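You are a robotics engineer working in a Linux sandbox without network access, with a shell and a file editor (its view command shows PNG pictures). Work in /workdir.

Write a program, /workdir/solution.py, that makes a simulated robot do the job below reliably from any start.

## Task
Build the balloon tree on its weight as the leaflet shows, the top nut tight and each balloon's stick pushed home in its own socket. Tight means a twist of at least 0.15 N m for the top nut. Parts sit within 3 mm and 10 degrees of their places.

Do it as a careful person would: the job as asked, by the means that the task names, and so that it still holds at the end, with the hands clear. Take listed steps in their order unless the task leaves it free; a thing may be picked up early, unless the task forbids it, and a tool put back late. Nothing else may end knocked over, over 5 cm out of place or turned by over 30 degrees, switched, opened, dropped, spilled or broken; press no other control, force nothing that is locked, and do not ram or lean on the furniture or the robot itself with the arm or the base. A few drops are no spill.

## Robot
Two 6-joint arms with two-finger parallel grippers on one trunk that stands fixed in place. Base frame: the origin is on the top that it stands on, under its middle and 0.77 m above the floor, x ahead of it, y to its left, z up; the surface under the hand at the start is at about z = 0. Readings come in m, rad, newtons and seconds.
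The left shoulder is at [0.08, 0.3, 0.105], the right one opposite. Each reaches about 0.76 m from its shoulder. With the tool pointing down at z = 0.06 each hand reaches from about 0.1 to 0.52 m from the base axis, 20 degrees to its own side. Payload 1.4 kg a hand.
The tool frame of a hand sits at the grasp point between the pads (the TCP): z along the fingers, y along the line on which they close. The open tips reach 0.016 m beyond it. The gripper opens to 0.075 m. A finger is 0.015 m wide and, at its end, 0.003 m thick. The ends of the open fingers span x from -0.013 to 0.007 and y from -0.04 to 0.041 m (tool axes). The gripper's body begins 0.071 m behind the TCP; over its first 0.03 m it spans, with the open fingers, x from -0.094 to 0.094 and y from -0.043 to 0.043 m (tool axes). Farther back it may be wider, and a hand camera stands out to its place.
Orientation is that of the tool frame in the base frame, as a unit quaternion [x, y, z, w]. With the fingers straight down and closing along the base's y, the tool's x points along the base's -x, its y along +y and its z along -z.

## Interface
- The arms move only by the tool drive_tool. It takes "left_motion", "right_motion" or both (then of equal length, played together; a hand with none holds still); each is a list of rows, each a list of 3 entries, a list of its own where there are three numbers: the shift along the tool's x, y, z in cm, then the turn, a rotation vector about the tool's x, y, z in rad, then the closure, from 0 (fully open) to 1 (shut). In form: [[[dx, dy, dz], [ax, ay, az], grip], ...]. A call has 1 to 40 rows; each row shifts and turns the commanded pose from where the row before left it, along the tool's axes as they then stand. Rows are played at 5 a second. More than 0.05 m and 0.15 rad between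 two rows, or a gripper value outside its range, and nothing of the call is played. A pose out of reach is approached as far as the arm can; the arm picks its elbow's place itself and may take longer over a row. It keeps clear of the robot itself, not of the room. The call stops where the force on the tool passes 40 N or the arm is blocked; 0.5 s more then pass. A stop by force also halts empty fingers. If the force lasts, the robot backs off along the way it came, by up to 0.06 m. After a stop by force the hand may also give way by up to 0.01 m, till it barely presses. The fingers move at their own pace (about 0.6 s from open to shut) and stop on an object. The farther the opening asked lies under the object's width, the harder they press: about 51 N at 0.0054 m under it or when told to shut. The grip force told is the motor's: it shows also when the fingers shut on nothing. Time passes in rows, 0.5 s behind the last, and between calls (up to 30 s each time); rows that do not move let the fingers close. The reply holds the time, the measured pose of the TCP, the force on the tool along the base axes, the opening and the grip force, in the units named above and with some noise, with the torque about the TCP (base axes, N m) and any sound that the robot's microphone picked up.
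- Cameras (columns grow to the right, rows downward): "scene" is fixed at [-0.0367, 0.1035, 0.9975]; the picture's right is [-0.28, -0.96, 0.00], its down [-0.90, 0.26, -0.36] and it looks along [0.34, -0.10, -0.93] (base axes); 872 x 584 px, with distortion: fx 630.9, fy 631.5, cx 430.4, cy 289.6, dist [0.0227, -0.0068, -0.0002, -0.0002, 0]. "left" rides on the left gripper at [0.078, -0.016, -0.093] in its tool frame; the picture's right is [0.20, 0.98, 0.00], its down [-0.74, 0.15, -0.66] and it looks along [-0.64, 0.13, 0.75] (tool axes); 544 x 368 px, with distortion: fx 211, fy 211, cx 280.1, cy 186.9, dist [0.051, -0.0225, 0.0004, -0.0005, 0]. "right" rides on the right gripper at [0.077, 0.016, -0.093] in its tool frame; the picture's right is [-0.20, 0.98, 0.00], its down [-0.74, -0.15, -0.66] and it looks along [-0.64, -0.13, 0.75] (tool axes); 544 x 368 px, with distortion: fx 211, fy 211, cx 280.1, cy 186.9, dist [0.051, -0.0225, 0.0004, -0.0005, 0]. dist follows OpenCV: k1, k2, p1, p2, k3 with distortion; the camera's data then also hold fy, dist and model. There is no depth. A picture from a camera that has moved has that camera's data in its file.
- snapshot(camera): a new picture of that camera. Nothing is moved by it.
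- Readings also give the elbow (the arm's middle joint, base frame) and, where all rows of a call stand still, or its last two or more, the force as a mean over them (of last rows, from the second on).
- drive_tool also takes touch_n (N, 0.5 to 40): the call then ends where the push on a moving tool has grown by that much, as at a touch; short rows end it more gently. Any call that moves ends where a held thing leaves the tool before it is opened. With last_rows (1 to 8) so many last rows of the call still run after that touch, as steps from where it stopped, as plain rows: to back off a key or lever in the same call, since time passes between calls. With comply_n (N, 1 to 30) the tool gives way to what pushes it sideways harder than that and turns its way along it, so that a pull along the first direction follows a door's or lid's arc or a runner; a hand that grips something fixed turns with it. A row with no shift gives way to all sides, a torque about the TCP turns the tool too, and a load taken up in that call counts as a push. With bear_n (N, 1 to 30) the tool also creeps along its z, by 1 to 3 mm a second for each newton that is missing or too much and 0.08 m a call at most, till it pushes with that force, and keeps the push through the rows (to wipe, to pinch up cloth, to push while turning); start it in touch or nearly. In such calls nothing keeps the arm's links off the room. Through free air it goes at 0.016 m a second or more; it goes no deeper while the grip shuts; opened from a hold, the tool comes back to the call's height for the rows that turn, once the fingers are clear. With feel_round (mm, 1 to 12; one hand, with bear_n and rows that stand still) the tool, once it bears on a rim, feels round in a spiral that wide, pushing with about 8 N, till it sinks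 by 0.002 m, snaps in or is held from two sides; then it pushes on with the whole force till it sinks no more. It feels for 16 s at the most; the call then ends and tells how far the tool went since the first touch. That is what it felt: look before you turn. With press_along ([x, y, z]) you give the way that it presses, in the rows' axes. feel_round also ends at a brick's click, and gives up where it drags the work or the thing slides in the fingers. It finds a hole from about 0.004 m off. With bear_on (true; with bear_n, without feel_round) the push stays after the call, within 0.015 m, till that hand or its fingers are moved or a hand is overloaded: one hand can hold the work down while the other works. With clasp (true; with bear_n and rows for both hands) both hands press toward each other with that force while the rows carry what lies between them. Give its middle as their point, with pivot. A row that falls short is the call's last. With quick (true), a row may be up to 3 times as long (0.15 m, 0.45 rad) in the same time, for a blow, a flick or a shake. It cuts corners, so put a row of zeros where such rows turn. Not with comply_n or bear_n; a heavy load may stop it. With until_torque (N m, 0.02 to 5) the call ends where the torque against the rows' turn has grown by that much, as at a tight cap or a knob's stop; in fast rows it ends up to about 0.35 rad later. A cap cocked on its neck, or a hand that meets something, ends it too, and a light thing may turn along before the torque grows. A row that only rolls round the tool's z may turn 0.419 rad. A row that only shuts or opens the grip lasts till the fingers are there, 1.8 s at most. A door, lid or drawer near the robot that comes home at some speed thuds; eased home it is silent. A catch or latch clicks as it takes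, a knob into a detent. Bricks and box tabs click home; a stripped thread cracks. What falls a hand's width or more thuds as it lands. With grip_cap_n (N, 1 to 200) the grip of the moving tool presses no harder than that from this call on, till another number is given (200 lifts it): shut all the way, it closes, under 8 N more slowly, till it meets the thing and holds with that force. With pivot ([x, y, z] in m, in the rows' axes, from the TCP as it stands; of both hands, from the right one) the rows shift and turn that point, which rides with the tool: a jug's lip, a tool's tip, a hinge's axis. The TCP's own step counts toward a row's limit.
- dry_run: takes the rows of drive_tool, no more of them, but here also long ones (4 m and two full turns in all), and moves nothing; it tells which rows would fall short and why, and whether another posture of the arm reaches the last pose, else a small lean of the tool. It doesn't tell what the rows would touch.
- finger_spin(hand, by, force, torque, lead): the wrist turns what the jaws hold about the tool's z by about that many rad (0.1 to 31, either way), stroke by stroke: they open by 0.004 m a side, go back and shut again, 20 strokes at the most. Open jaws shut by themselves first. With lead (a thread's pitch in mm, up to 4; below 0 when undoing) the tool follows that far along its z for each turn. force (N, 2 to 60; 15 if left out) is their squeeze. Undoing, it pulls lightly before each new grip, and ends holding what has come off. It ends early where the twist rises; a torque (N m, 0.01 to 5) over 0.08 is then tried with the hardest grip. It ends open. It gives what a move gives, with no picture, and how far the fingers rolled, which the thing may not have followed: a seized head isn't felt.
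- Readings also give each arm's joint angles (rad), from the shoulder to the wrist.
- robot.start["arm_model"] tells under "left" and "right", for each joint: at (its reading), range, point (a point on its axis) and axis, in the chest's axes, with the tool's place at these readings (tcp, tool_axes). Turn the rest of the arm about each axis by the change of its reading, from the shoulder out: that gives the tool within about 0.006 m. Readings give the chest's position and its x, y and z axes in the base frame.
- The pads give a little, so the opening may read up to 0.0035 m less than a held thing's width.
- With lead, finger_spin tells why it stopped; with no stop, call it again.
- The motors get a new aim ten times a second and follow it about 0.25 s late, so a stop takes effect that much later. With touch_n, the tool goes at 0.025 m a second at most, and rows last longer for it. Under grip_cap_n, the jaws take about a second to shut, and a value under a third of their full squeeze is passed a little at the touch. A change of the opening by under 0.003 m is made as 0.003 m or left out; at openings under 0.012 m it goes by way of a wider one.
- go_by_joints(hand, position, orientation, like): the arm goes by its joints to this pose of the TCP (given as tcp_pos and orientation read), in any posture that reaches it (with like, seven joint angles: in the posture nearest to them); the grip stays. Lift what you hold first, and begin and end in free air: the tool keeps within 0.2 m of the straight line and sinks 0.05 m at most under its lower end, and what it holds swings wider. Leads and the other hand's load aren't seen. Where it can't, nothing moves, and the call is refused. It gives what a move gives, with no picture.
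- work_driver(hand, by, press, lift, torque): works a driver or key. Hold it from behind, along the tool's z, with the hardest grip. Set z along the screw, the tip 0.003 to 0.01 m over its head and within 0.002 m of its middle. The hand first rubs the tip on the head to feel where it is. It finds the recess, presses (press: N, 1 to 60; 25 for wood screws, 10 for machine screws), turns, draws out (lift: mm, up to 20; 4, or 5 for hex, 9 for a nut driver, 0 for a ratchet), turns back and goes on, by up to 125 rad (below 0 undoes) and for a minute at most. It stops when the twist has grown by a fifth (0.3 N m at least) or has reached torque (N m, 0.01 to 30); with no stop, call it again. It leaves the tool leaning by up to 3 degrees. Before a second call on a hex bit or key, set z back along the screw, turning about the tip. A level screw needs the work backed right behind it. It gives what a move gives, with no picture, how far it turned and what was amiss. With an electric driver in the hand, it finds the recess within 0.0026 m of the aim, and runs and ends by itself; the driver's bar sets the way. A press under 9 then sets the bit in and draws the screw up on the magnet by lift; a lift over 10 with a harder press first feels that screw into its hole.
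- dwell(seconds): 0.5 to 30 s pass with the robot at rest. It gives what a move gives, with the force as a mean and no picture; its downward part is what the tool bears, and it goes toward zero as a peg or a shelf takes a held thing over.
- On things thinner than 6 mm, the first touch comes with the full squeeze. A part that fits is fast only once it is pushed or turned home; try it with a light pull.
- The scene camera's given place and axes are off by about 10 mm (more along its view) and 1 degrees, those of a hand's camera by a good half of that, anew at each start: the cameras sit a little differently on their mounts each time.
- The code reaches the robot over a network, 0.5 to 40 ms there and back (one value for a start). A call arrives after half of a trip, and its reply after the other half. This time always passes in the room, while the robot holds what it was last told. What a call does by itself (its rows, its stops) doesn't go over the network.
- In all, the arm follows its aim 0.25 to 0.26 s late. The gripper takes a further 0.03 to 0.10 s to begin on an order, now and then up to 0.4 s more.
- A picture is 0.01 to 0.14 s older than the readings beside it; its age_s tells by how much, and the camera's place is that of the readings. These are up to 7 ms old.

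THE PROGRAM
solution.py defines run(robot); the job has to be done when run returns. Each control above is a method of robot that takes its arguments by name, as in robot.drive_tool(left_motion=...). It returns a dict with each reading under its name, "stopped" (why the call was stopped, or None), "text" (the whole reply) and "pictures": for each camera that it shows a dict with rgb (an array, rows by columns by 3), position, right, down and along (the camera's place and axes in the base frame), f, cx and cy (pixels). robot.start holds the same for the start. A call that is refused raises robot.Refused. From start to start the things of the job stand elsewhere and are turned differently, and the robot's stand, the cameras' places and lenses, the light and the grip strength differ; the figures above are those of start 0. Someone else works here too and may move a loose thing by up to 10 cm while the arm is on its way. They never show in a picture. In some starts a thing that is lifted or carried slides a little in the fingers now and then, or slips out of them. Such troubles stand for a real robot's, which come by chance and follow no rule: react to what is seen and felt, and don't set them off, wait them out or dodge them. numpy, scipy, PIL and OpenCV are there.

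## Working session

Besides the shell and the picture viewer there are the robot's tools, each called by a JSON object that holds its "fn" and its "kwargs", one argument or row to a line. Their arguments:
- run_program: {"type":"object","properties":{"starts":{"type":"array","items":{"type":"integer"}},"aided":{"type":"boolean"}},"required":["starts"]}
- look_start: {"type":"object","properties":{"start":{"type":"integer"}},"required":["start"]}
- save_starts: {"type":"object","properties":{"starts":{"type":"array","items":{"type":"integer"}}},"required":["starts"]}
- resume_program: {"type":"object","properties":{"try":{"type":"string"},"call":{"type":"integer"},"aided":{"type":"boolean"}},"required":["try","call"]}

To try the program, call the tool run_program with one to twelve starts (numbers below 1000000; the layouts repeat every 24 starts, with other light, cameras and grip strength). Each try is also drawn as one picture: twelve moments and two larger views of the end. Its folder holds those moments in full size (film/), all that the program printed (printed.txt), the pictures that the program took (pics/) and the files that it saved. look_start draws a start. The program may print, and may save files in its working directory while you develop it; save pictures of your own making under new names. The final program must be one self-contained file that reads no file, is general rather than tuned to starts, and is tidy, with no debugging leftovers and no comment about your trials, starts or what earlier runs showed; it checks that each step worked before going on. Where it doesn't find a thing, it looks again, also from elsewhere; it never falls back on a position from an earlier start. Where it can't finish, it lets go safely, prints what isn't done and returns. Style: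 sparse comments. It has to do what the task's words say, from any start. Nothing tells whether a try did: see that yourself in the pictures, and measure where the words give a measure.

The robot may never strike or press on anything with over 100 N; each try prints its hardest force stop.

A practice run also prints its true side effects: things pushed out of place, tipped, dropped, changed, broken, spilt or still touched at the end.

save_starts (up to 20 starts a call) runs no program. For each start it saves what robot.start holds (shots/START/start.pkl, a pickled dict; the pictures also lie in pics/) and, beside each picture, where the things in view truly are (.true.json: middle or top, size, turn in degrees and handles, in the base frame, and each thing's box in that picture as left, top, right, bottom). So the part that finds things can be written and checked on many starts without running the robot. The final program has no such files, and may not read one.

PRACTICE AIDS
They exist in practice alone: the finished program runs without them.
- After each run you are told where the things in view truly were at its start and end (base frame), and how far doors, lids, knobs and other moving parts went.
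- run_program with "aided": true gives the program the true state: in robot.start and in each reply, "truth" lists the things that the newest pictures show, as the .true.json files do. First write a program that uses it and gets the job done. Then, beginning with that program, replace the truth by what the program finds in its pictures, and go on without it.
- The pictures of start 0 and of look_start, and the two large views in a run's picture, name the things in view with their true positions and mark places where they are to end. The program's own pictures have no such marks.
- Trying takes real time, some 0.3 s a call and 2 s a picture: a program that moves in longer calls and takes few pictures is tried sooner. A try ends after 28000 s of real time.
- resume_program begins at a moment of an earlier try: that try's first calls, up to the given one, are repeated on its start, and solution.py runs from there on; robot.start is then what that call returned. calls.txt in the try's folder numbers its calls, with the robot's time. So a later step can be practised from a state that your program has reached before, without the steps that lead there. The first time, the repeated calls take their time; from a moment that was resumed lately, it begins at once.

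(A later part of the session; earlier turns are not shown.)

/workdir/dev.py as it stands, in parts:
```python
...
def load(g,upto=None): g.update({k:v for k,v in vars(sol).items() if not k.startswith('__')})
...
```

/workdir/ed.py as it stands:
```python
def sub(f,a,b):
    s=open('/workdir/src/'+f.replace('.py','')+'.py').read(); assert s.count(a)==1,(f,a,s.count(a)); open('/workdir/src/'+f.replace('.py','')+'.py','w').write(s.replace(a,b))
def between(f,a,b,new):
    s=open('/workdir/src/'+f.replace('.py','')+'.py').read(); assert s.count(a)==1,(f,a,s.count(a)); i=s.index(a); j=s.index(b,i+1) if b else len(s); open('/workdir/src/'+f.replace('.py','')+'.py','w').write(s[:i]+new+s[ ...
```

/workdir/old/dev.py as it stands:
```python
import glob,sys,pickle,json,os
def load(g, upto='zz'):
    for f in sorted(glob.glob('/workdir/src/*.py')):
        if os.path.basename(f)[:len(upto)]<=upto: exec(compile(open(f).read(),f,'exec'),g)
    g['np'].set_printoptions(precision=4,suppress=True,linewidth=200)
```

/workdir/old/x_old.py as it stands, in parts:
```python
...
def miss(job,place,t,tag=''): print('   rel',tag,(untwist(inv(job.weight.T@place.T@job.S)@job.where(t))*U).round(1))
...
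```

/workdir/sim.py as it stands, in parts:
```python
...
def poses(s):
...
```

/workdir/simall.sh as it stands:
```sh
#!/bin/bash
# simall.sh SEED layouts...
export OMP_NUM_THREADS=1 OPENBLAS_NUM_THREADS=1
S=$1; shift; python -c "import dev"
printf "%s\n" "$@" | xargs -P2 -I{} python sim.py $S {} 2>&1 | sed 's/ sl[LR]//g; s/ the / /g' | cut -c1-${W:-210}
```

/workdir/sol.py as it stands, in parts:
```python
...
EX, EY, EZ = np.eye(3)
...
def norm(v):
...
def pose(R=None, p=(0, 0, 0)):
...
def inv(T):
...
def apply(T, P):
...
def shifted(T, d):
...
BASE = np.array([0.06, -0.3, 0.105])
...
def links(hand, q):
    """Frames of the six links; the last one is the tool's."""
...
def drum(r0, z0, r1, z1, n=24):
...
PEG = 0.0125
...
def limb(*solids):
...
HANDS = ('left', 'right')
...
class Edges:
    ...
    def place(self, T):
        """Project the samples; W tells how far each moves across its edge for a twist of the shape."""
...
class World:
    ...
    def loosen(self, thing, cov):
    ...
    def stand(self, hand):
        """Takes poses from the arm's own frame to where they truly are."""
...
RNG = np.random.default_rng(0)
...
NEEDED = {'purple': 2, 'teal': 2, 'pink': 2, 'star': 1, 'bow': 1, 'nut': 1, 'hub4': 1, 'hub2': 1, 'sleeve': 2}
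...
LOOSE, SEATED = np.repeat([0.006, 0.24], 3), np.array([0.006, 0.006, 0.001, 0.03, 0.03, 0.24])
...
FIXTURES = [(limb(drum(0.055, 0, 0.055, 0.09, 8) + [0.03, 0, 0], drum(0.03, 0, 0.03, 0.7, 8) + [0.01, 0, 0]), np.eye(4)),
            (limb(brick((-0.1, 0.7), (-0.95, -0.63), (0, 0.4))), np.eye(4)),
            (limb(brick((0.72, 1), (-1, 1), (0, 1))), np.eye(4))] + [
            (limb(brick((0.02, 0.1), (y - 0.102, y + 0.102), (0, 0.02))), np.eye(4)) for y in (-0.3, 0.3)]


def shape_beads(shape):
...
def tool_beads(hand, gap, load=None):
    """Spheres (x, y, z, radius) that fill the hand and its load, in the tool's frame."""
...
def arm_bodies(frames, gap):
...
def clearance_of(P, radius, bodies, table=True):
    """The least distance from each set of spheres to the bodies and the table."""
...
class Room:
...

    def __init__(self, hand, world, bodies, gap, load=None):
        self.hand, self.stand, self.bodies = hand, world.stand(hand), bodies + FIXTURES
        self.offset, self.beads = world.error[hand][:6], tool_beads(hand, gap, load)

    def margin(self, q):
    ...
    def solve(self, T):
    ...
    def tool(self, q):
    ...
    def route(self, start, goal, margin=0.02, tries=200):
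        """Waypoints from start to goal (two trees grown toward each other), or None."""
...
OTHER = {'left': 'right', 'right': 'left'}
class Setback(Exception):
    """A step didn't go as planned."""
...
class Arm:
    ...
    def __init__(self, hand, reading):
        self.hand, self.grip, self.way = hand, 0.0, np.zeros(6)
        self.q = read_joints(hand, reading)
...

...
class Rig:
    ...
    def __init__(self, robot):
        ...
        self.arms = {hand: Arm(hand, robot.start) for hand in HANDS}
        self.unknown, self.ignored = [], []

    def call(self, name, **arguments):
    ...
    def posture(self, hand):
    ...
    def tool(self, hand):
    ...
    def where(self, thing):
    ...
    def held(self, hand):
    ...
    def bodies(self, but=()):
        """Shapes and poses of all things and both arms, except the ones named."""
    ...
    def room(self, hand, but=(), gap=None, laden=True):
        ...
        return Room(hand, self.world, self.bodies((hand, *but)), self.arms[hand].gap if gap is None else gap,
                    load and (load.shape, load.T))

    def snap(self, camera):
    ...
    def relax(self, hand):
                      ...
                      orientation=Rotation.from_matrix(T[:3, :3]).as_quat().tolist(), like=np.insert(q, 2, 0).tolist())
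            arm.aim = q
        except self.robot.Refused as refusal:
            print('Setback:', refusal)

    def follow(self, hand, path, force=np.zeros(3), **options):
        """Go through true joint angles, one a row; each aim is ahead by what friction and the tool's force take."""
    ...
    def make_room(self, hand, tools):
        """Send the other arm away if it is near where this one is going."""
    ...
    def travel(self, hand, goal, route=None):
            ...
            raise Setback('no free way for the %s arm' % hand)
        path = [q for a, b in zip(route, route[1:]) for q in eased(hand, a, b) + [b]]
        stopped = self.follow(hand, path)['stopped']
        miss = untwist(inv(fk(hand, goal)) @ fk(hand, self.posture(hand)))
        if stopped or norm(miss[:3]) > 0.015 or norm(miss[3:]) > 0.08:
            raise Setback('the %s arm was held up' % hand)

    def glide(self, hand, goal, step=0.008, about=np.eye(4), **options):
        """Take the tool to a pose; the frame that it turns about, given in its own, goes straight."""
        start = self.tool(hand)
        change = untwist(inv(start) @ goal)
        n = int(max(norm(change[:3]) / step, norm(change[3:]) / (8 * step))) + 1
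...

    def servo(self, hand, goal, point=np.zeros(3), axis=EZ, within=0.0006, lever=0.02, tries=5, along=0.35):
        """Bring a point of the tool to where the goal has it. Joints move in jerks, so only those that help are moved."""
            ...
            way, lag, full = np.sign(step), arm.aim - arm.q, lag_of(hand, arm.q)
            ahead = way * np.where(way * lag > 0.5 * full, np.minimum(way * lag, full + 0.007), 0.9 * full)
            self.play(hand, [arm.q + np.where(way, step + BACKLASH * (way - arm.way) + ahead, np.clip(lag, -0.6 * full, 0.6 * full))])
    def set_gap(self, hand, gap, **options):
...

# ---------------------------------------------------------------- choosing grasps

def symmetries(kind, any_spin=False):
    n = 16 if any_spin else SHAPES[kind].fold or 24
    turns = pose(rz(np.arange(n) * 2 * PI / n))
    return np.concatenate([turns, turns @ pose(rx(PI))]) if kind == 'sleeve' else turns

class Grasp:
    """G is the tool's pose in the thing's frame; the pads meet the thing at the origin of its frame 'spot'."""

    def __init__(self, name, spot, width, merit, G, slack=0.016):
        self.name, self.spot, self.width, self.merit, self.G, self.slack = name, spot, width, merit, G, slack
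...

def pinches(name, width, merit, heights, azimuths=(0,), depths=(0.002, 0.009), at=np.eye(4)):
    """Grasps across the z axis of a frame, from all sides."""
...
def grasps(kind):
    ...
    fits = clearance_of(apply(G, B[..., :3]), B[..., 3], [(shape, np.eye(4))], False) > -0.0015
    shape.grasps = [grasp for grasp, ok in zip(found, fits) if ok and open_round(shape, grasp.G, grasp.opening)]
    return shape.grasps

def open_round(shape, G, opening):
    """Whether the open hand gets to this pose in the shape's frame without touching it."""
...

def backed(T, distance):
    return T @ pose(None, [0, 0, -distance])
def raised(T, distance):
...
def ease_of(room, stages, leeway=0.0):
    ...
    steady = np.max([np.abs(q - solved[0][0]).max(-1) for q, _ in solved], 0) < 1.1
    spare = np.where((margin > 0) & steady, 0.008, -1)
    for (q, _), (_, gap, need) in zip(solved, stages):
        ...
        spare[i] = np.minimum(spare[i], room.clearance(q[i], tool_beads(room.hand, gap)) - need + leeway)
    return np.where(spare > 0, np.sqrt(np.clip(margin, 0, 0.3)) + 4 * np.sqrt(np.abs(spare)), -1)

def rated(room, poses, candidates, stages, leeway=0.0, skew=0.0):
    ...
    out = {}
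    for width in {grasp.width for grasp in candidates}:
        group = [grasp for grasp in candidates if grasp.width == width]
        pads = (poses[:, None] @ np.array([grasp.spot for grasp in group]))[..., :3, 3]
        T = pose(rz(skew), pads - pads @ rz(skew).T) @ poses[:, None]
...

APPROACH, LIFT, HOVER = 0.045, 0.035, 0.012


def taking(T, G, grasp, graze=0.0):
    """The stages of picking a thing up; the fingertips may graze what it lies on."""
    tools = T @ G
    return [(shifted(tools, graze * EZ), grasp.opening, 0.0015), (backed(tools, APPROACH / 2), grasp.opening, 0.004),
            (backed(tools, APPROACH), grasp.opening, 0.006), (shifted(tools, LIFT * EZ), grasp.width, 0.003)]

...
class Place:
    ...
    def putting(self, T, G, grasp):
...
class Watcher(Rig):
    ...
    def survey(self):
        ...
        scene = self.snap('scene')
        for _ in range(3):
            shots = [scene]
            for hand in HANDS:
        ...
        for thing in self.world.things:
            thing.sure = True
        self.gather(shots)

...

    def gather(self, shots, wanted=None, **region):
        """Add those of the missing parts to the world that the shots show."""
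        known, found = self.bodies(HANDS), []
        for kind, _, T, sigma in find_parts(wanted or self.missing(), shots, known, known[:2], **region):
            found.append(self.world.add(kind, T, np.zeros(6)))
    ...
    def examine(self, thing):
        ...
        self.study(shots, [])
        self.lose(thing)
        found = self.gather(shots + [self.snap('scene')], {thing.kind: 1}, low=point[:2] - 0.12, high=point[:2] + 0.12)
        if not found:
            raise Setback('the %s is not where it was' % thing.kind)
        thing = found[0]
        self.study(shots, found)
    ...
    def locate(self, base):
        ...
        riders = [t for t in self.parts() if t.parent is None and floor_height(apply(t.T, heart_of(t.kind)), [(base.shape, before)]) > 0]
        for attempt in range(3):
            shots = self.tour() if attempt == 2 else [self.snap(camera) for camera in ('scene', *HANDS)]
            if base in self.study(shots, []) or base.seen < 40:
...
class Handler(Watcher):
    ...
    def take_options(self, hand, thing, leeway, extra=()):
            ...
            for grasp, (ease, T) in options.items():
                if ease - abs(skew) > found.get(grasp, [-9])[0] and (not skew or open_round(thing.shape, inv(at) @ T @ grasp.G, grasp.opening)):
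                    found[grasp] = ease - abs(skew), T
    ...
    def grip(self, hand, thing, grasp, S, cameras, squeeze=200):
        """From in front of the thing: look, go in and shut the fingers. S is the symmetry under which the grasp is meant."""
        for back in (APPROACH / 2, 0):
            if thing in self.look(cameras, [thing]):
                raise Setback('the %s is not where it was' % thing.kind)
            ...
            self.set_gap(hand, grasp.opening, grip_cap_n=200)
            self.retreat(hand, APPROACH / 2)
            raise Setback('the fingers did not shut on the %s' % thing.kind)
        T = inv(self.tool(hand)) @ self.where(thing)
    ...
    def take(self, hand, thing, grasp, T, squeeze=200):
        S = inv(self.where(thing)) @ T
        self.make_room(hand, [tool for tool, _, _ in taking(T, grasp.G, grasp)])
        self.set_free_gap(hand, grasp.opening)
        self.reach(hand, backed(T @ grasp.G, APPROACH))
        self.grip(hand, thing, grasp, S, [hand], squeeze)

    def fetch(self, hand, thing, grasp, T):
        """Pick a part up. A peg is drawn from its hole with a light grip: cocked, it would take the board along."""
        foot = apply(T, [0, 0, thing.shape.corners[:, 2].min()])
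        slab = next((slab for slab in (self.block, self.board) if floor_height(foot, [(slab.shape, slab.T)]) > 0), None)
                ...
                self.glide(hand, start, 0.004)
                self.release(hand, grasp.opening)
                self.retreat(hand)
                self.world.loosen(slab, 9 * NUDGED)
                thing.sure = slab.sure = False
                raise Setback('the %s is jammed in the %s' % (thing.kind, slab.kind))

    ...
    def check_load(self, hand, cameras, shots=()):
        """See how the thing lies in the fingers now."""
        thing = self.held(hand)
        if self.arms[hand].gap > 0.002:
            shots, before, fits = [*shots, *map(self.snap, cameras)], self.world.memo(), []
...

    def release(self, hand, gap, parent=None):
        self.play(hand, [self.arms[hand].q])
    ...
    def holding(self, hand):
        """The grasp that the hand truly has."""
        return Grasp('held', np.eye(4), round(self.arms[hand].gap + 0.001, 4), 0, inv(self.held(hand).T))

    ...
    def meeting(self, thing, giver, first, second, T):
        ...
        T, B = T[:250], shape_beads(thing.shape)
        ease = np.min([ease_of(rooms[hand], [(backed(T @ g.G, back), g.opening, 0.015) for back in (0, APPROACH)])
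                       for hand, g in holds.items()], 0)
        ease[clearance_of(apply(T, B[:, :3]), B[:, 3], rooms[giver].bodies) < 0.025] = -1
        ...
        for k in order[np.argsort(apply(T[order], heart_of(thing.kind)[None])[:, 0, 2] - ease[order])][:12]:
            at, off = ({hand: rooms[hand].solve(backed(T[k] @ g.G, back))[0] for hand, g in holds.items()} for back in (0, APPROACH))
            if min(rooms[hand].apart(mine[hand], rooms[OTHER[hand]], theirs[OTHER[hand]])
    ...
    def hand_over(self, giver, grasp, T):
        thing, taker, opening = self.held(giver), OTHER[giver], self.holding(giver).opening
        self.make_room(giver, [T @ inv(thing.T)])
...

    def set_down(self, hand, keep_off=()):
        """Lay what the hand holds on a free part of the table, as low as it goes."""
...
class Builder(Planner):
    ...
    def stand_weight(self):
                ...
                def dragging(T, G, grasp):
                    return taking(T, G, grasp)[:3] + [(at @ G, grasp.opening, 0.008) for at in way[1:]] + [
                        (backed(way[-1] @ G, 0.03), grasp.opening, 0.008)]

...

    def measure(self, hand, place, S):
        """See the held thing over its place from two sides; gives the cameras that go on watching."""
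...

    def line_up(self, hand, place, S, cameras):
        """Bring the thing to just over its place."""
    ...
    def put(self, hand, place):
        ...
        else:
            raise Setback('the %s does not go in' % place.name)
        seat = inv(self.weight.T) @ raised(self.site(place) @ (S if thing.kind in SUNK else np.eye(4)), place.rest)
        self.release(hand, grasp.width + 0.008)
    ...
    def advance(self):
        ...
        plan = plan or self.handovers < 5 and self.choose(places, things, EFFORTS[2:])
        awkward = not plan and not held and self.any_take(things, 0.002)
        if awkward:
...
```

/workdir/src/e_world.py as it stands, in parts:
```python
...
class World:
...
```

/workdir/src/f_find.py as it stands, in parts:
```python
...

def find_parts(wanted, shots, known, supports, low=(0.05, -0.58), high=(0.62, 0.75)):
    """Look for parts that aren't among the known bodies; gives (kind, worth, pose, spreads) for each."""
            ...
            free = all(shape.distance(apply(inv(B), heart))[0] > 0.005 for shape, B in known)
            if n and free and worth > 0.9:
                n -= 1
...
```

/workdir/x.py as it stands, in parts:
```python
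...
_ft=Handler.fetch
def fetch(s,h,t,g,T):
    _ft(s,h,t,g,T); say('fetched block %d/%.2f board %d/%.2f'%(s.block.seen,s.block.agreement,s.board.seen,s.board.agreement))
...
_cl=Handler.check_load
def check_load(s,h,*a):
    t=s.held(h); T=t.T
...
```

```bash
cd /workdir && cp -r src src_bak_0910 && cat > exp3.py <<'E'
from x import *
def run(robot):
    TROUBLE[1]=8; WALL[0]=4500; full(robot)
E
python - <<'E'
from ed import *
# 5: the other arm's base; shunned poses
sub('g_room','''for y in (-0.3, 0.3)]
''','''for y in (-0.3, 0.3)]
OTHER_FOOT = {hand: (limb(drum(0.085, 0, 0.085, 0.16, 12)), pose(None, [BASE[0], y, 0])) for hand, y in (('left', -0.3), ('right', 0.3))}
''')
sub('g_room','''    def __init__(self, hand, world, bodies, gap, load=None):
        self.hand, self.stand, self.bodies = hand, world.stand(hand), bodies + FIXTURES
        self.offset, self.beads = world.error[hand][:6], tool_beads(hand, gap, load)
''','''    def __init__(self, hand, world, bodies, gap, load=None, shunned=()):
        self.hand, self.stand, self.bodies = hand, world.stand(hand), bodies + FIXTURES + [OTHER_FOOT[hand]]
        self.offset, self.beads, self.shunned = world.error[hand][:6], tool_beads(hand, gap, load), shunned

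    def mishaps(self, T):
        """How often something has gone wrong near each of these tool poses."""
        return sum((norm(T[..., :3, 3] - bad[:3, 3]) < 0.02) & (np.sum(T[..., :3, :3] * bad[:3, :3], (-1, -2)) > 2.9) for bad in self.shunned)
''')
sub('h_arms','''        self.unknown, self.ignored = [], []
''','''        self.unknown, self.ignored, self.shunned = [], [], {hand: [] for hand in HANDS}
''')
sub('h_arms','''                    load and (load.shape, load.T))''','''                    load and (load.shape, load.T), self.shunned[hand])''')
sub('h_arms','''        if stopped or norm(miss[:3]) > 0.015 or norm(miss[3:]) > 0.08:
            raise''','''        if stopped or norm(miss[:3]) > 0.015 or norm(miss[3:]) > 0.08:
            path = np.array(route[:1] + path)
            reached = np.argmin(norm(path - self.posture(hand)))
            self.relax(hand)
            self.follow(hand, path[reached::-1][:6])
            raise''')
# 3: strain
sub('h_arms','tries=5, along=0.35):','tries=5, along=0.35, strain=0.007):')
sub('h_arms','full + 0.007), 0.9','full + strain), 0.9')
between('k_job','''        start = self.tool(hand)
        for _ in range(9):''','''    def check_load''','''        start, risen, strain = self.tool(hand), 0, 0.007
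        for _ in range(12):
            self.servo(hand, shifted(start, (risen + 0.005) * EZ), foot, EZ, 0, 0.04, 1, 1, strain)
            before, risen = risen, (apply(self.tool(hand), foot) - apply(start, foot))[2]
            if risen > depth - 0.005:
                return True
            strain = min(strain + 0.004 * (risen < before + 0.001), 0.025)
        return False

''')
# 2: approach per grasp
between('i_plan','''    def __init__(self, name, spot, width, merit, G, slack=0.016):''','''def pinches''','''    def __init__(self, name, spot, width, merit, G, slack=0.016, approach=APPROACH):
        self.name, self.spot, self.width, self.merit, self.G, self.slack = name, spot, width, merit, G, slack
        self.opening, self.approach = width + slack, approach

    def turned(self, S):
        return Grasp(self.name, S @ self.spot, self.width, self.merit, S @ self.G, self.slack, self.approach)

    def widened(self, more):
        return Grasp(self.name, self.spot, self.width, self.merit, self.G, self.slack + more, self.approach)

    def room_round(self, shape, backs):
        """How near the open hand gets to the thing when it is drawn back by these distances."""
        B, way = tool_beads('left', self.opening), np.array([backed(self.G, back) for back in backs])
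        return clearance_of(apply(way, B[:, :3]), B[:, 3], [(shape, np.eye(4))], False)

    def led_in(self, shape):
        """The same grasp, approached from where the thing is no longer between the fingers."""
        backs = APPROACH * np.array([1, 1.5, 2])
        self.approach = backs[np.argmax(np.r_[self.room_round(shape, backs[:2]) > self.slack / 2 + 0.002, True])]
        return self


''')
sub('i_plan','''APPROACH, LIFT, HOVER = 0.045, 0.035, 0.012


''','')
sub('i_plan','''choosing grasps

''','''choosing grasps

APPROACH, LIFT, HOVER = 0.045, 0.035, 0.012


''')
sub('i_plan','''    shape.grasps = [grasp for grasp, ok in zip(found, fits) if ok and open_round(shape, grasp.G, grasp.opening)]''','''    shape.grasps = [grasp.led_in(shape) for grasp, ok in zip(found, fits) if ok and grasp.opens_round(shape)]''')
between('i_plan','''def open_round(''','''def backed''','')
sub('i_plan','''    def led_in(self''','''    def opens_round(self, shape):
        return self.room_round(shape, (0, 0.012, 0.03)).min() > 0.002

    def led_in(self''')
sub('k_job','''(not skew or open_round(thing.shape, inv(at) @ T @ grasp.G, grasp.opening))''','''(not skew or grasp.turned(inv(at) @ T).opens_round(thing.shape))''')
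sub('i_plan','''    spare = np.where((margin > 0) & steady, 0.008, -1)''','''    mishaps = room.mishaps(stages[0][0])
    spare = np.where((margin > 0) & steady & (mishaps < 2), 0.008, -1)''')
sub('i_plan','''np.sqrt(np.clip(margin, 0, 0.3)) + 4 * np.sqrt(np.abs(spare)), -1)''','''(np.sqrt(np.clip(margin, 0, 0.3)) + 4 * np.sqrt(np.abs(spare))) / (1 + 3 * mishaps), -1)''')
sub('i_plan','''    for width in {grasp.width for grasp in candidates}:
        group = [grasp for grasp in candidates if grasp.width == width]
        pads''','''    for sizes in {(grasp.width, grasp.approach) for grasp in candidates}:
        group = [grasp for grasp in candidates if (grasp.width, grasp.approach) == sizes]
        pads''')
sub('i_plan','''(backed(tools, APPROACH / 2), grasp.opening, 0.004),
            (backed(tools, APPROACH), grasp.opening, 0.006)''','''(backed(tools, grasp.approach / 2), grasp.opening, 0.004),
            (backed(tools, grasp.approach), grasp.opening, 0.006)''')
sub('k_job','''        for back in (APPROACH / 2, 0):
            if thing''','''        for back in np.arange(0, grasp.approach - 0.01, APPROACH / 2)[::-1]:
            if thing''')
sub('k_job','''            self.retreat(hand, APPROACH / 2)
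''','''            self.retreat(hand, grasp.approach - APPROACH / 2)
''')
between('k_job','''        S = inv(self.where(thing)) @ T
        self.make_room''','''    def fetch''','''        S = inv(self.where(thing)) @ T
        self.shunned[hand].append(T @ grasp.G)
        self.make_room(hand, [tool for tool, _, _ in taking(T, grasp.G, grasp)])
        self.set_free_gap(hand, grasp.opening)
        self.reach(hand, backed(T @ grasp.G, grasp.approach))
        self.grip(hand, thing, grasp, S, [hand], squeeze)
        self.shunned[hand].pop()

''')
sub('k_job','''                self.release(hand, grasp.opening)
                self.retreat(hand)
                self.world.loosen(slab, 9 * NUDGED)
''','''                self.release(hand, grasp.opening)
                self.retreat(hand, grasp.approach)
                self.world.loosen(slab, 9 * NUDGED)
                self.shunned[hand].append(start)
''')
sub('k_job','''        return Grasp('held', np.eye(4), round(self.arms[hand].gap + 0.001, 4), 0, inv(self.held(hand).T))''','''        thing = self.held(hand)
        return Grasp('held', np.eye(4), round(self.arms[hand].gap + 0.001, 4), 0, inv(thing.T)).led_in(thing.shape)''')
sub('k_job','''for back in (0, APPROACH)])
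''','''for back in (0, g.approach)])
''')
sub('k_job','''            at, off = ({hand: rooms[hand].solve(backed(T[k] @ g.G, back))[0] for hand, g in holds.items()} for back in (0, APPROACH))''','''            at, off = ({hand: rooms[hand].solve(backed(T[k] @ g.G, far * g.approach))[0] for hand, g in holds.items()} for far in (0, 1))''')
between('k_job','''        thing, taker, opening = self.held(giver)''','''    def set_down''','''        thing, taker, hold = self.held(giver), OTHER[giver], self.holding(giver)
        self.make_room(giver, [T @ hold.G])
        self.reach(giver, T @ hold.G)
        self.check_load(giver, [giver])
        self.set_free_gap(taker, grasp.opening)
        self.reach(taker, backed(self.where(thing) @ grasp.G, grasp.approach))
        self.check_load(giver, HANDS)
        self.grip(taker, thing, grasp, np.eye(4), HANDS)
        self.set_gap(giver, hold.opening)
        self.retreat(giver, hold.approach)
        self.check_load(taker, HANDS)

''')
sub('m_build','''            self.retreat(hand)
            self.look([hand, 'scene'])''','''            self.retreat(hand, grasp.approach)
            self.look([hand, 'scene'])''')
sub('m_build','''(backed(way[-1] @ G, 0.03), grasp.opening, 0.008)]''','''(backed(way[-1] @ G, grasp.approach - 0.015), grasp.opening, 0.008)]''')
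sub('j_watch','''        for attempt in range(3):
            shots = self.tour()''','''        self.world.loosen(base, 9 * NUDGED)
        for attempt in range(3):
            shots = self.tour()''')
# 6
sub('h_arms','''        except self.robot.Refused as refusal:
            print('Setback:', refusal)
''','''        except self.robot.Refused:
            pass
''')
sub('m_build','''self.any_take(things, 0.002)''','''(self.any_take(things, 0.002) or self.any_take(things, 0.004))''')
E
export OMP_NUM_THREADS=1; python - <<'E'
from x import *
from collections import Counter
for k in list(NEEDED)+['weight']:
    print(k,len(grasps(k)),dict(Counter((g.name,round(g.approach*1e3)) for g in grasps(k))))
E
grep -rh "found no way there" runs/*/printed.txt | sort | uniq -c; grep -l "found no way there" runs/*/printed.txt
```

```text
purple 823 {('body', 45): 24, ('stick', 68): 79, ('stick', 45): 719, ('stick', 90): 1}
teal 794 {('body', 45): 24, ('stick', 68): 91, ('stick', 45): 675, ('stick', 90): 4}
pink 823 {('body', 45): 24, ('stick', 68): 79, ('stick', 45): 719, ('stick', 90): 1}
star 722 {('body', 45): 25, ('stick', 68): 106, ('stick', 45): 590, ('stick', 90): 1}
bow 244 {('dome', 45): 240, ('peg', 45): 4}
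nut 182 {('body', 45): 172, ('body', 68): 8, ('faces', 45): 2}
hub4 106 {('socket', 45): 101, ('socket', 68): 5}
hub2 198 {('socket', 45): 77, ('socket', 68): 1, ('body', 45): 60, ('faces', 45): 48, ('faces', 68): 12}
sleeve 182 {('body', 45): 180, ('faces', 45): 2}
weight 162 {('rod', 45): 78, ('rod', 68): 68, ('rod', 90): 16}
     12 Setback: it found no way there; nothing moved
runs/039_start11/printed.txt
runs/039_start12/printed.txt
runs/039_start13/printed.txt
runs/039_start15/printed.txt
runs/039_start18/printed.txt
runs/039_start19/printed.txt
```

```bash
cd /workdir && cat dev.py | sed -n 1,60p; for s in 11 12 15 18; do grep -n -i "refus\|no way" runs/039_start$s/calls.txt runs/039_start$s/log.txt | cut -c1-200 | head -4; done; sed -n 1,12p runs/039_start11/calls.txt | cut -c1-200
```

```text
import glob,sys,pickle,json,os,copyreg,importlib
def source():
    return ''.join(open(f).read() for f in sorted(glob.glob('/workdir/src/*.py')))
def build():
    s=source()
    if not os.path.exists('/workdir/sol.py') or open('/workdir/sol.py').read()!=s:
        tmp='/workdir/sol.%d.tmp'%os.getpid(); open(tmp,'w').write(s); os.replace(tmp,'/workdir/sol.py')
build()
import sol
sol.np.set_printoptions(precision=4,suppress=True,linewidth=200)
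NAMED={**sol.SHAPES,'FINGER':sol.FINGER,'PALM':sol.PALM,**{'L%d'%k:s for k,s in enumerate(sol.LINKS)}}
def named(k): return NAMED[k]
def _red(s):
    for k,v in NAMED.items():
        if v is s: return named,(k,)
    return object.__reduce_ex__(s,2)
copyreg.pickle(sol.Shape,_red)
def place_no(k): return sol.PLACES[k]
copyreg.pickle(sol.Place,lambda p:(place_no,(sol.PLACES.index(p),)))
def load(g,upto=None): g.update({k:v for k,v in vars(sol).items() if not k.startswith('__')})
STD=('tcp_pos','orientation','ft_force','wrist_torque','finger_gap','grip_force','joint angles','elbow','mean force','chest','joints allow')
def odd(text): return [l for l in text.split('\n') if l.strip() and not l.startswith('t:') and not any(k in l.split(':')[0] for k in STD)]
class Rec:
    """Wraps the robot and logs every call."""
    def __init__(s,robot,n=0): s.robot,s.start,s.Refused,s.log,s.n,s.truth=robot,robot.start,robot.Refused,[],n,robot.start.get('truth')
    def __getattr__(s,name):
        if name.startswith('__'): raise AttributeError(name)
        def call(**kw):
            s.n+=1
            r=getattr(s.robot,name)(**kw)
            s.log.append((name,kw,{k:v for k,v in r.items() if k!='pictures'})); s.truth=r.get('truth') or s.truth
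            if name not in('snapshot','dry_run') and (odd(r['text']) or r.get('stopped')): print('  #%d %s: %s | %s'%(s.n,name,r.get('stopped'),' / '.join(odd(r['text']))[:400]))
            return r
        return call
1 3.8 s drive_tool
2 7.5 s drive_tool
3 7.5 s snapshot
4 11.6 s drive_tool
5 11.6 s snapshot
6 14.5 s drive_tool
7 14.5 s snapshot
8 19.3 s drive_tool
9 19.3 s snapshot
10 22.2 s drive_tool
11 22.2 s snapshot
12 25.9 s drive_tool
```

```bash
cd /workdir && for s in 11 12 15 18; do echo S$s $(grep -c go_by runs/039_start$s/calls.txt); grep -n -A0 "go_by" runs/039_start$s/calls.txt | awk '{print $1,$2,$5,$6,$7}' | tr '\n' ';' | cut -c1-500; echo; cat runs/039_start$s/printed.txt | cut -c1-150; done; grep -n "go_by" runs/039_start11/log.txt | cut -c1-200 | head -30
```

```text
S11 26
61:61 123.4   ;--    ;131:131 219.0   ;--    ;185:185 287.1   ;--    ;214:214 326.1   ;--    ;263:263 395.1   ;--    ;309:309 449.5   ;--    ;379:379 536.4   ;--    ;429:429 603.1   ;--    ;452:452 653.6   ;--    ;458:458 670.2   ;--    ;465:465 687.4   ;--    ;472:472 705.0   ;--    ;479:479 722.4   ;--    ;486:486 739.8   ;--    ;493:493 757.0   ;--    ;499:499 773.7   ;--    ;508:508 792.6   ;--    ;518:518 812.2   ;--    ;532:532 834.8   ;--    ;591:591 909.4   ;--    ;633:633 964.0   ;--   

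Setback: it found no way there; nothing moved
Setback: it found no way there; nothing moved
Setback: it found no way there; nothing moved
undone [] #920 t1350 cpu 99 rss 297
S12 32
61:61 122.8   ;--    ;76:76 136.2   ;--    ;147:147 240.8   ;--    ;194:194 306.1   ;--    ;245:245 377.7   ;--    ;291:291 437.5   ;--    ;350:350 517.0   ;--    ;397:397 573.3   ;--    ;420:420 616.4   ;--    ;427:427 633.9   ;--    ;433:433 650.8   ;--    ;439:439 667.6   ;--    ;446:446 685.2   ;--    ;452:452 702.0   ;--    ;458:458 719.0   ;--    ;467:467 738.0   ;--    ;477:477 758.4   ;--    ;486:486 778.1   ;--    ;495:495 797.3   ;--    ;507:507 814.7   ;--    ;564:564 889.6   ;--    ;

Setback: the teal is jammed in the block
Setback: it found no way there; nothing moved
undone [] #1012 t1480 cpu 103 rss 288
S15 33
104:104 196.0   ;--    ;118:118 206.7   ;--    ;150:150 258.8   ;151:151 259.5   ;--    ;208:208 341.2   ;--    ;257:257 398.0   ;--    ;307:307 468.9   ;--    ;352:352 527.6   ;--    ;401:401 590.3   ;--    ;442:442 645.2   ;--    ;469:469 677.9   ;--    ;491:491 718.0   ;--    ;498:498 736.2   ;--    ;505:505 753.7   ;--    ;512:512 771.4   ;--    ;519:519 788.9   ;--    ;525:525 805.7   ;--    ;532:532 823.0   ;--    ;539:539 840.6   ;--    ;548:548 860.3   ;--    ;557:557 879.2   ;--    ;566

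Setback: the sleeve is not where it was
Setback: it found no way there; nothing moved
Setback: it found no way there; nothing moved
undone [] #1063 t1554 cpu 106 rss 280
S18 32
61:61 126.4   ;--    ;131:131 220.0   ;--    ;181:181 283.3   ;--    ;229:229 348.8   ;--    ;276:276 404.1   ;--    ;333:333 475.2   ;--    ;378:378 527.2   ;--    ;400:400 569.9   ;--    ;407:407 587.3   ;--    ;414:414 605.2   ;--    ;420:420 622.0   ;--    ;427:427 639.4   ;--    ;434:434 656.7   ;--    ;440:440 673.4   ;--    ;447:447 691.1   ;--    ;457:457 710.8   ;--    ;466:466 729.7   ;--    ;476:476 749.5   ;--    ;486:486 764.9   ;--    ;552:552 846.4   ;--    ;611:611 922.6   ;--   

Setback: the weight is not where it was
Setback: the teal is jammed in the block
Setback: it found no way there; nothing moved
undone [] #1079 t1533 cpu 119 rss 284
```

```bash
cd /workdir && python - <<'E'
from ed import *
s=open('dev.py').read()
s=s.replace('''            s.n+=1
            r=getattr(s.robot,name)(**kw)
''','''            try: r=getattr(s.robot,name)(**kw)
            except s.Refused as e: print('  REFUSED after #%d %s: %s %s'%(s.n,name,e,[round(v,2) for v in kw.get('like',[])])); raise
            s.n+=1
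''')
open('dev.py','w').write(s)
sub('h_arms','''self.hand, self.grip, self.way = hand, 0.0, np.zeros(6)''','''self.hand, self.grip, self.way, self.adrift = hand, 0.0, np.zeros(6), False''')
sub('h_arms','''            arm.aim = q
        except self.robot.Refused:
            pass
''','''            arm.aim, arm.adrift = q, False
        except self.robot.Refused:
            arm.adrift = True
''')
sub('h_arms','''        path = [q for a, b in zip(route, route[1:])''','''        if self.arms[hand].adrift:
            self.relax(hand)
        path = [q for a, b in zip(route, route[1:])''')
# 4: thresholds
sub('f_find','''def find_parts(wanted, shots, known, supports, low=(0.05, -0.58), high=(0.62, 0.75)):''','''def find_parts(wanted, shots, known, supports, least=0.9, but=(), low=(0.05, -0.58), high=(0.62, 0.75)):''')
sub('f_find','''            if n and free and worth > 0.9:''','''            refuted = any(kind == other and norm(heart[0] - spot) < 0.015 for other, spot in but)
            if n and free and worth > (1.1 if refuted else least):''')
sub('j_watch','''            thing.sure = True
        self.gather(shots)''','''            thing.sure = True
        self.gather(shots, least=0.75)''')
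sub('j_watch','''                self.lose(thing)
        self.gather(shots)''','''                self.lose(thing)
        self.gather(shots, least=0.75, but=self.refuted)''')
sub('j_watch','''    def gather(self, shots, wanted=None, **region):''','''    def gather(self, shots, wanted=None, **options):''')
sub('j_watch','''known[:2], **region):''','''known[:2], **options):''')
sub('j_watch','''        if not found:
            raise''','''        if not found:
            self.refuted.append((thing.kind, point))
            raise''')
sub('h_arms','''self.unknown, self.ignored, self.shunned = [], [], {hand: [] for hand in HANDS}''','''self.unknown, self.ignored, self.refuted, self.shunned = [], [], [], {hand: [] for hand in HANDS}''')
# 1: bow
between('m_build','''    def measure(self''','''    def line_up''','''    def measure(self, hand, place, S, afresh):
        """See the held thing over its place from two sides; gives the cameras that go on watching."""
        thing, other, room = self.held(hand), OTHER[hand], self.room(hand)
        seat, grasp, stubby = self.site(place) @ S, self.holding(hand), thing.kind == 'bow'
        keep_off = [(thing.shape, seat)] + [body for tool, _, _ in place.putting(seat, grasp.G, grasp) for body in arm_bodies(
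            room.stand @ links(hand, room.solve(tool)[0]), grasp.opening)]
        point = apply(raised(seat, place.depth + HOVER / 2 + stubby * PEG / 2), [0, 0, thing.shape.corners[:, 2].min()])
        shots = []
        for _ in range(2 + afresh):
            if self.observe(other, point, [shot.C[:3, 3] for shot in shots], keep_off, axis=seat[:3, 2], level=stubby):
                shots.append(self.snap(other))
        self.world.loosen(self.weight, NUDGED)
        if afresh and len(shots) > 1:
            self.refit(hand, shots + [self.snap(hand)])
        self.check_load(hand, [hand], shots)
        return HANDS if shots else [hand]

''')
sub('m_build','''        for _ in range(3):
            cameras = self.measure(hand, place, S)''','''        for attempt in range(3):
            cameras = self.measure(hand, place, S, attempt > 0)''')
sub('m_build','''        else:
            raise Setback('the %s does not go in' % place.name)''','''        else:
            self.shunned[hand].append(tools[0])
            thing.sure = False
            raise Setback('the %s does not go in' % place.name)''')
sub('k_job','''    def release(self''','''    def refit(self, hand, shots):
        """Fit the held thing from many first guesses, in case the estimate has gone astray."""
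        thing, tool = self.held(hand), self.tool(hand)
        self.study(shots, [])
        others, turns = self.bodies((*HANDS, thing)), Rotation.from_rotvec(RNG.normal(size=(40, 3)) * 0.33).as_matrix()
        own = settle(thing.kind, tool @ thing.T, shots, others, LOOSE / 2)
        T, agree = max((settle(thing.kind, tool @ X @ thing.T, shots, others, LOOSE / 2) for X in pose(turns)), key=lambda fit: fit[1])
        if agree > own[1] + 0.04:
            self.world.reset(thing, hand, inv(tool) @ T, in_hand_doubt(inv(tool) @ T, GRIPPED))

    def release(self''')
E
cat t71.py; grep -n "def absorb" -A48 src/e_world.py
```

```text
import sys,re,glob
from x import *
from mont import mont
# the first measure of a held kind in each run: job and shots
def first_measure(run,name):
    L=open('runs/%s/log.txt'%run).read()
    m=re.search(r'put (\w+) <%s> #(\d+)[^\n]*\n(?:.*\n)*?\s*look #(\d+) (\S+):'%name,L)
    if not m: return None
    h,a,b=m.group(1),int(m.group(2)),int(m.group(3))
    ck=max(int(f[-8:-4]) for f in glob.glob('runs/%s/ck0*.pkl'%run) if int(f[-8:-4])<=a)
    job=offline(run,ck)
    ks=sorted([f.split('raw_')[1][:-4] for f in glob.glob('runs/%s/raw_*.pkl'%run) if a<int(f.split('raw_')[1][:-5])<=b],key=lambda k:int(k[:-1]))
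    shots=[raw(run,k) for k in ks]
    for hh in HANDS:
        st=shots[-1].stance[hh]; job.arms[hh].q,job.arms[hh].way,job.arms[hh].gap=st.q,st.way,st.gap; job.world.wander(hh,1.0)
    for s in shots: job.world.aim(s); s.blank([],afresh=True)
    return job,h,shots
def crops(job,t,shots,half=.035,out=195):
    ims=[]
    for s in shots:
        T=job.where(t); e=Edges(s,t.shape,T,s.bodies+[(job.weight.shape,job.weight.T)]); es=[]
        if e.count>2: e.place(T); e.search(np.full(e.count,1.5)); es=[e]
        from off import zoomed
        ims.append(zoomed(s,es,apply(T,t.shape.middle),half,out+1))
    return ims
if __name__=='__main__':
    PICS[0]=False; ims=[]
    for run in sys.argv[1:]:
        job,h,shots=first_measure(run,'bow'); t=job.held(h)
        job.world.loosen(job.weight,NUDGED); job.world.loosen(t,in_hand_doubt(t.T,3*SLIDE)); job.study(shots,[t]); job.study(shots,[t])
        ims+=crops(job,t,shots[:2],out=260)
    mont(ims,6,'v/a.png')
177:    def absorb(self, shots, things, play=PLAY, rounds=7, fingers=False, reach=36):
178-        """Fit the estimate to the edges of the things in the shots."""
179-        n = len(self.cov)
180-        x, cov, play_cov = np.zeros(n), self.cov, np.eye(12) * play ** 2
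181-        edges, first = {}, {}
182-        for shot in shots:
183-            shot.slack = np.zeros(12)
184-        for turn in range(rounds):
185-            H, b, backs = np.zeros((n, n)), np.zeros(n), []
186-            for shot in shots:
187-                frames, camera = self.aim(shot)
188-                placed = {thing: self.locate(thing, frames) for thing in self.things}
189-                targets = [(thing, thing.shape) + placed[thing] for thing in things]
190-                if fingers:
191-                    targets += [(k, FINGER, T, frames[shot.camera][1]) for k, T in enumerate(shot.fingers)]
192-                Hs, bs = np.zeros((n + 12, n + 12)), np.zeros(n + 12)
193-                for key, shape, T, A in targets:
194-                    if turn % 3 == 0:
195-                        bodies = shot.bodies + [(other.shape, at[0]) for other, at in placed.items()]
196-                        edges[shot, key] = Edges(shot, shape, T, [body for body in bodies if body[1] is not T])
197-                    e = edges[shot, key]
198-                    if e.count < 6:
199-                        continue
200-                    A = A - camera
201-                    e.place(T)
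202-                    if (shot, key) not in first:
203-                        first[shot, key] = A[:, :n] @ self.cov @ A[:, :n].T + A[:, n:] @ play_cov @ A[:, n:].T
204-                    spread = np.sqrt(np.sum(e.W @ first[shot, key] * e.W, 1))
205-                    e.search(1.5 + np.minimum(3 * spread, reach) * max(0, 1 - turn / (rounds - 1.5)) ** 2)
206-                    H6, b6 = e.equations()
207-                    Hs += A.T @ H6 @ A
208-                    bs += A.T @ b6
209-                K = np.linalg.inv(Hs[n:, n:] + np.eye(12) / play ** 2)
210-                rest = bs[n:] - shot.slack / play ** 2
211-                H += Hs[:n, :n] - Hs[:n, n:] @ K @ Hs[n:, :n]
212-                b += bs[:n] - Hs[:n, n:] @ K @ rest
213-                backs.append((K @ rest, K @ Hs[n:, :n]))
214-            cov = np.linalg.solve(np.eye(n) + self.cov @ H, self.cov)
215-            dx = cov @ (b + H @ x) - x
216-            x += dx
217-            self.nudge(dx)
218-            for shot, (own, linked) in zip(shots, backs):
219-                shot.slack = shot.slack + own - linked @ dx
220-        self.cov = (cov + cov.T) / 2
221-        for shot in shots:
222-            self.aim(shot)
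223-        return {key: e for key, e in edges.items() if e.count >= 6}
```

```bash
cd /workdir && sed -n 232,360p src/f_find.py
```

```text
        greys = [BOARD_TINT[None] * 0.3]
        for shot in (s for s in shots if s.camera == camera):
            uv, _, inside = shot.project(np.vstack([apply(t.T, t.shape.probes[:36, :3]) for t in slabs]))
            rgb = shot.colours(uv[inside])
            greys.append(rgb[(PAINT['grey'][colour_code(rgb)] > 0.3) & (rgb[:, 1] > 0.17)])
        greys = np.vstack(greys)
        gains[camera] = np.float32(np.clip(BOARD_TINT / np.median(greys / greys[:, 1:2], 0), 0.87, 1.15) / 255)
    for shot in shots:
        shot.gain = gains[shot.camera]
    return gains


def hole_darkness(T, shots):
    P = apply(T, np.vstack([np.zeros(3), circle(0.007, 0, 8)]) + BOW_HOLE)
    dips = [0]
    for shot in shots:
        uv, depth, inside = shot.project(P)
        if inside.all() and not shot.hidden(P[:1], shot.bodies)[0]:
            light = shot.colours(uv).sum(1) + 0.03
            dips.append(np.clip(1 - light[0] / np.median(light[1:]), 0, 1) * min(1, shot.f[0] / depth[0] / 1000))
    return sum(dips)


def socket_side(T, shots, bodies):
    """Positive if the nut's socket is on the +z end of the pose: its hole is grey inside, the threaded one dark red."""
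    vote = 0
    for shot in shots:
        end = np.sign((shot.C[:3, 3] - T[:3, 3]) @ T[:3, 2])
        z = end * NUT / 2
        core, face = (apply(T, np.vstack([circle(r, z, 12) for r in radii])) for radii in ((0.0007, 0.0016), (0.0065, 0.009)))
        sight = shot.C[:3, 3] - core.mean(0)
        worth = end * unit(sight) @ T[:3, 2] * (0.15 / max(norm(sight), 0.12)) ** 3
        if worth > 0.25 and shot.project(face)[2].all() and not shot.hidden(np.vstack([core, face[:12]]), shot.bodies + bodies).any():
            (r0, g0, _), (r1, g1, _) = (np.median(shot.colours(shot.project(P)[0]), 0) for P in (core, face))
            vote += end * worth * np.clip(0.85 - (r0 - g0) / (r0 + g0 + 0.04) * (r1 + g1 + 0.04) / max(r1 - g1, 0.03), -0.6, 0.6)
    return vote


def changed(before, after):
    """Whether something besides the robot has moved between two pictures of the scene camera."""
    a, b = (cv2.GaussianBlur(shot.rgb * shot.gain, (0, 0), 1.5) for shot in (before, after))
    robot = cv2.dilate(((before.codes < 0) | (after.codes < 0)).astype(np.uint8), np.ones((45, 45)))
    moved = (np.abs(a - b * a.mean() / b.mean()).max(2) > 0.12) & (robot == 0)
    return ndimage.binary_opening(moved, np.ones((4, 4))).sum() > 40


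def shift_by_colours(world, shots, at, scale, n=160):
    """Move some of the unknowns toward where the colours in the shots suit the things best."""
    dx, score = np.zeros((n, len(world.cov))), np.zeros(n)
    dx[:, at] = scale * RNG.multivariate_normal(np.zeros(len(at)), world.cov[np.ix_(at, at)], n)
    for shot in shots:
        frames, camera = world.aim(shot)
        for thing in world.things:
            T, A = world.locate(thing, frames)
            d = dx @ (A - camera)[:, :-12].T
            if d.any():
                score += colour_score(thing.shape, pose(Rotation.from_rotvec(d[:, 3:]).as_matrix(), d[:, :3]) @ T, [shot])
    world.nudge(dx[np.argsort(-score)[:n // 16]].mean(0))


def calibrate(world, shots):
    """Fit the arms, their cameras and the things to the shots: first by colours, then by edges."""
    memo, fits = world.memo(), []
    own = {hand: [shot for shot in shots if shot.camera == hand] for hand in HANDS}
    while len(fits) < 4 and all(worth < 0.5 for worth, _ in fits):
        world.recall(memo)
        for scale in (1, 0.8, 0.6, 0.45, 0.3, 0.2):
            for hand in HANDS:
                shift_by_colours(world, own[hand], np.r_[world.error_at[hand], world.foot_at[hand]], scale)
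            for thing in world.things:
                shift_by_colours(world, shots, np.r_[thing.at], scale)
        for reach, rounds in ((20, 8), (10, 7), (6, 6)):
            world.cov = memo[0]
            edges = world.absorb(shots, world.things, 0.001, rounds, True, reach)
        worth = min(agreement([e for (shot, key), e in edges.items() if shot in own[hand] and key in world.things]) for hand in HANDS)
        fits.append((worth, world.memo()))
    world.recall(max(fits, key=lambda fit: fit[0])[1])
    for shot in shots:
        world.aim(shot)


def place_scene_camera(world, shot):
    """The fixed camera may see few edges, and many false ones: its fit is begun many times."""
    memo, fits = world.memo(), []
    for _ in range(20):
        world.recall(memo)
        for scale in (1.5, 1, 0.6, 0.3):
            shift_by_colours(world, [shot], np.r_[world.mount_at['scene']], scale)
        for reach in (10, 5):
            world.cov = memo[0]
            edges = world.absorb([shot], world.things, reach=reach)
        fits.append((agreement(edges.values()), world.memo()))
    world.recall(max(fits, key=lambda fit: fit[0])[1])
    world.aim(shot)


def read_table(world, shots):
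    """Calibrate arms and cameras on the boards and the weight, and add these and the leaflet; the first shot is the scene's."""
    for shot in shots:
        world.aim(shot)
        shot.blank([], afresh=True)
    square_on = -PI / 2 + np.linspace(-0.3, 0.3, 4)
    xs = np.arange(0.2, 0.45, 0.03)
    for kind, ys, yaws in (('block', np.arange(0.1, 0.42, 0.03), square_on), ('board', np.arange(-0.38, -0.05, 0.03), square_on),
                           ('weight', np.arange(-0.18, 0.19, 0.03), np.arange(8) * PI / 8)):
        world.add(kind, find_standing(kind, shots, xs, ys, yaws)[0], [0.012, 0.012, 0, 0, 0, 0.06])
    block, board, weight = world.things
    calibrate(world, shots[1:])
    place_scene_camera(world, shots[0])
    if hole_darkness(weight.T @ pose(rz(PI)), shots) > hole_darkness(weight.T, shots):
        weight.T = weight.T @ pose(rz(PI))
    gains = balance(shots, (block, board))
    for shot in shots:
        shot.blank([(weight.shape, weight.T)], afresh=True)
    T, _ = find_standing('leaflet', shots, np.arange(0.56, 0.76, 0.03), np.arange(-0.3, 0.2, 0.05), square_on)
    world.add('leaflet', T, [0.015, 0.008, 0, 0, 0, 0.04])
    return gains
```

```bash
cd /workdir && time ./simall.sh 5 0 1 2 3 4 5 6 7 8 9 10 11 12 13 14 15 16 17 18 19 20 21 22 23
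```

```text
Still running in the background as job /tmp/bash_jobs.1000/dd67891a967a (pid 11282).
```

```bash
cat /tmp/bash_jobs.1000/dd67891a967a/stdout /tmp/bash_jobs.1000/dd67891a967a/stderr
```

```text
1  [243  37  21 h boL huR huR nuR puL h stR h puR teL h piR h piR h h teL |  cpu48
0  [240  20  -0 h boL huR DOWN:sleeve z13 huR nuR stL h puR h puR piR h teL h piR DOWN:teal z19 h h teL |  cpu73
2  [260 -40  -0 boR huR huR nuR puR stL h puR piR teL h piR h h teL |  cpu44
3  [260 -20  180 boR huL huR nuR puR h puR stL teR piL piL h teR |  cpu49
4  [240  40  -15 boR huL huL nuR h puL h puR DOWN:teal z31 stL h h teL h piR h piR DOWN:teal z18 h teL |  cpu57
5  [300  80  -0 boR huL huL nuR stL puL h h puR teL h piR h piR h h teL |  cpu46
6  [260 -20  -30 boR huR h huL nuL puL stL h h puR piR teL h piR h h teL~ |  cpu58
7  [220 -20  -30 boR huR huL h nuL puL stL h puR piR piR teL h h teL |  cpu49
8  [180 -20  -15 boR huR huR nuR h h puL stL h puR piR h teL h piR h teL |  cpu43
9  [300 -60  -15 boR huR huR nuR puL h h puR h h stL piR piR teL h teL |  cpu55
10  [220 -20  -15 boR huR huL h nuL stL puL h puR piR teL h piR h h teL |  cpu45
11  [260 -40  -30 boR huR huL nuL puL h puL h h stL piR teL piR h h teL |  cpu55
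12  [260 -40  -15 boR huR huR nuR puL h puR stL piR teL piR h h teL |  cpu45
13  [200 -20  -30 boR huL huL nuR h puL h puR h h stL piR teL piR DOWN:teal z18 h h teL |  cpu45
14  [220 -20  150 boR huR huL nuL stL h puL h puR h teR piL piL h teR |  cpu46
15  [260 -60  0 boR huR huR h nuL puL h puR stL h piR piR teL h h teL |  cpu47
16 {'teal': 1} [280 -80  180 boR huR huR nuL stL puL h puR h teR piL piL SETBACK SETBACK | left teal balloon cannot be found /  cpu40
17  [220 -20  -30 boR huR h h h huL nuR stL h puL h puR piR piR h teL h teL |  cpu52
18  [220 -40  180 boR huR huR nuR puL h stR h puR h h teR piL piL h h teR |  cpu48
19  [220 -40  -30 h h boR huR DOWN:teal z18 huL nuR puL h puL h h stL piR piR teL h teL |  cpu56
20  [180   0  -15 boR huL huL nuR h puR h puL h stR h teL piR h piR h teL |  cpu62
21  [260  40  -45 boR huL huR h nuL puL stL h puR h piR teL h piR h h teL |  cpu41
22  [280 -40  -0 boR huL huR nuR stL puL h puR piR teL h piR h h teL |  cpu51
23  [258 -26  9 h boL huR huR h nuL puR h puL h stR piR teL h teL h piR |  cpu56

real	10m40.018s
user	20m18.734s
sys	0m12.360s
```

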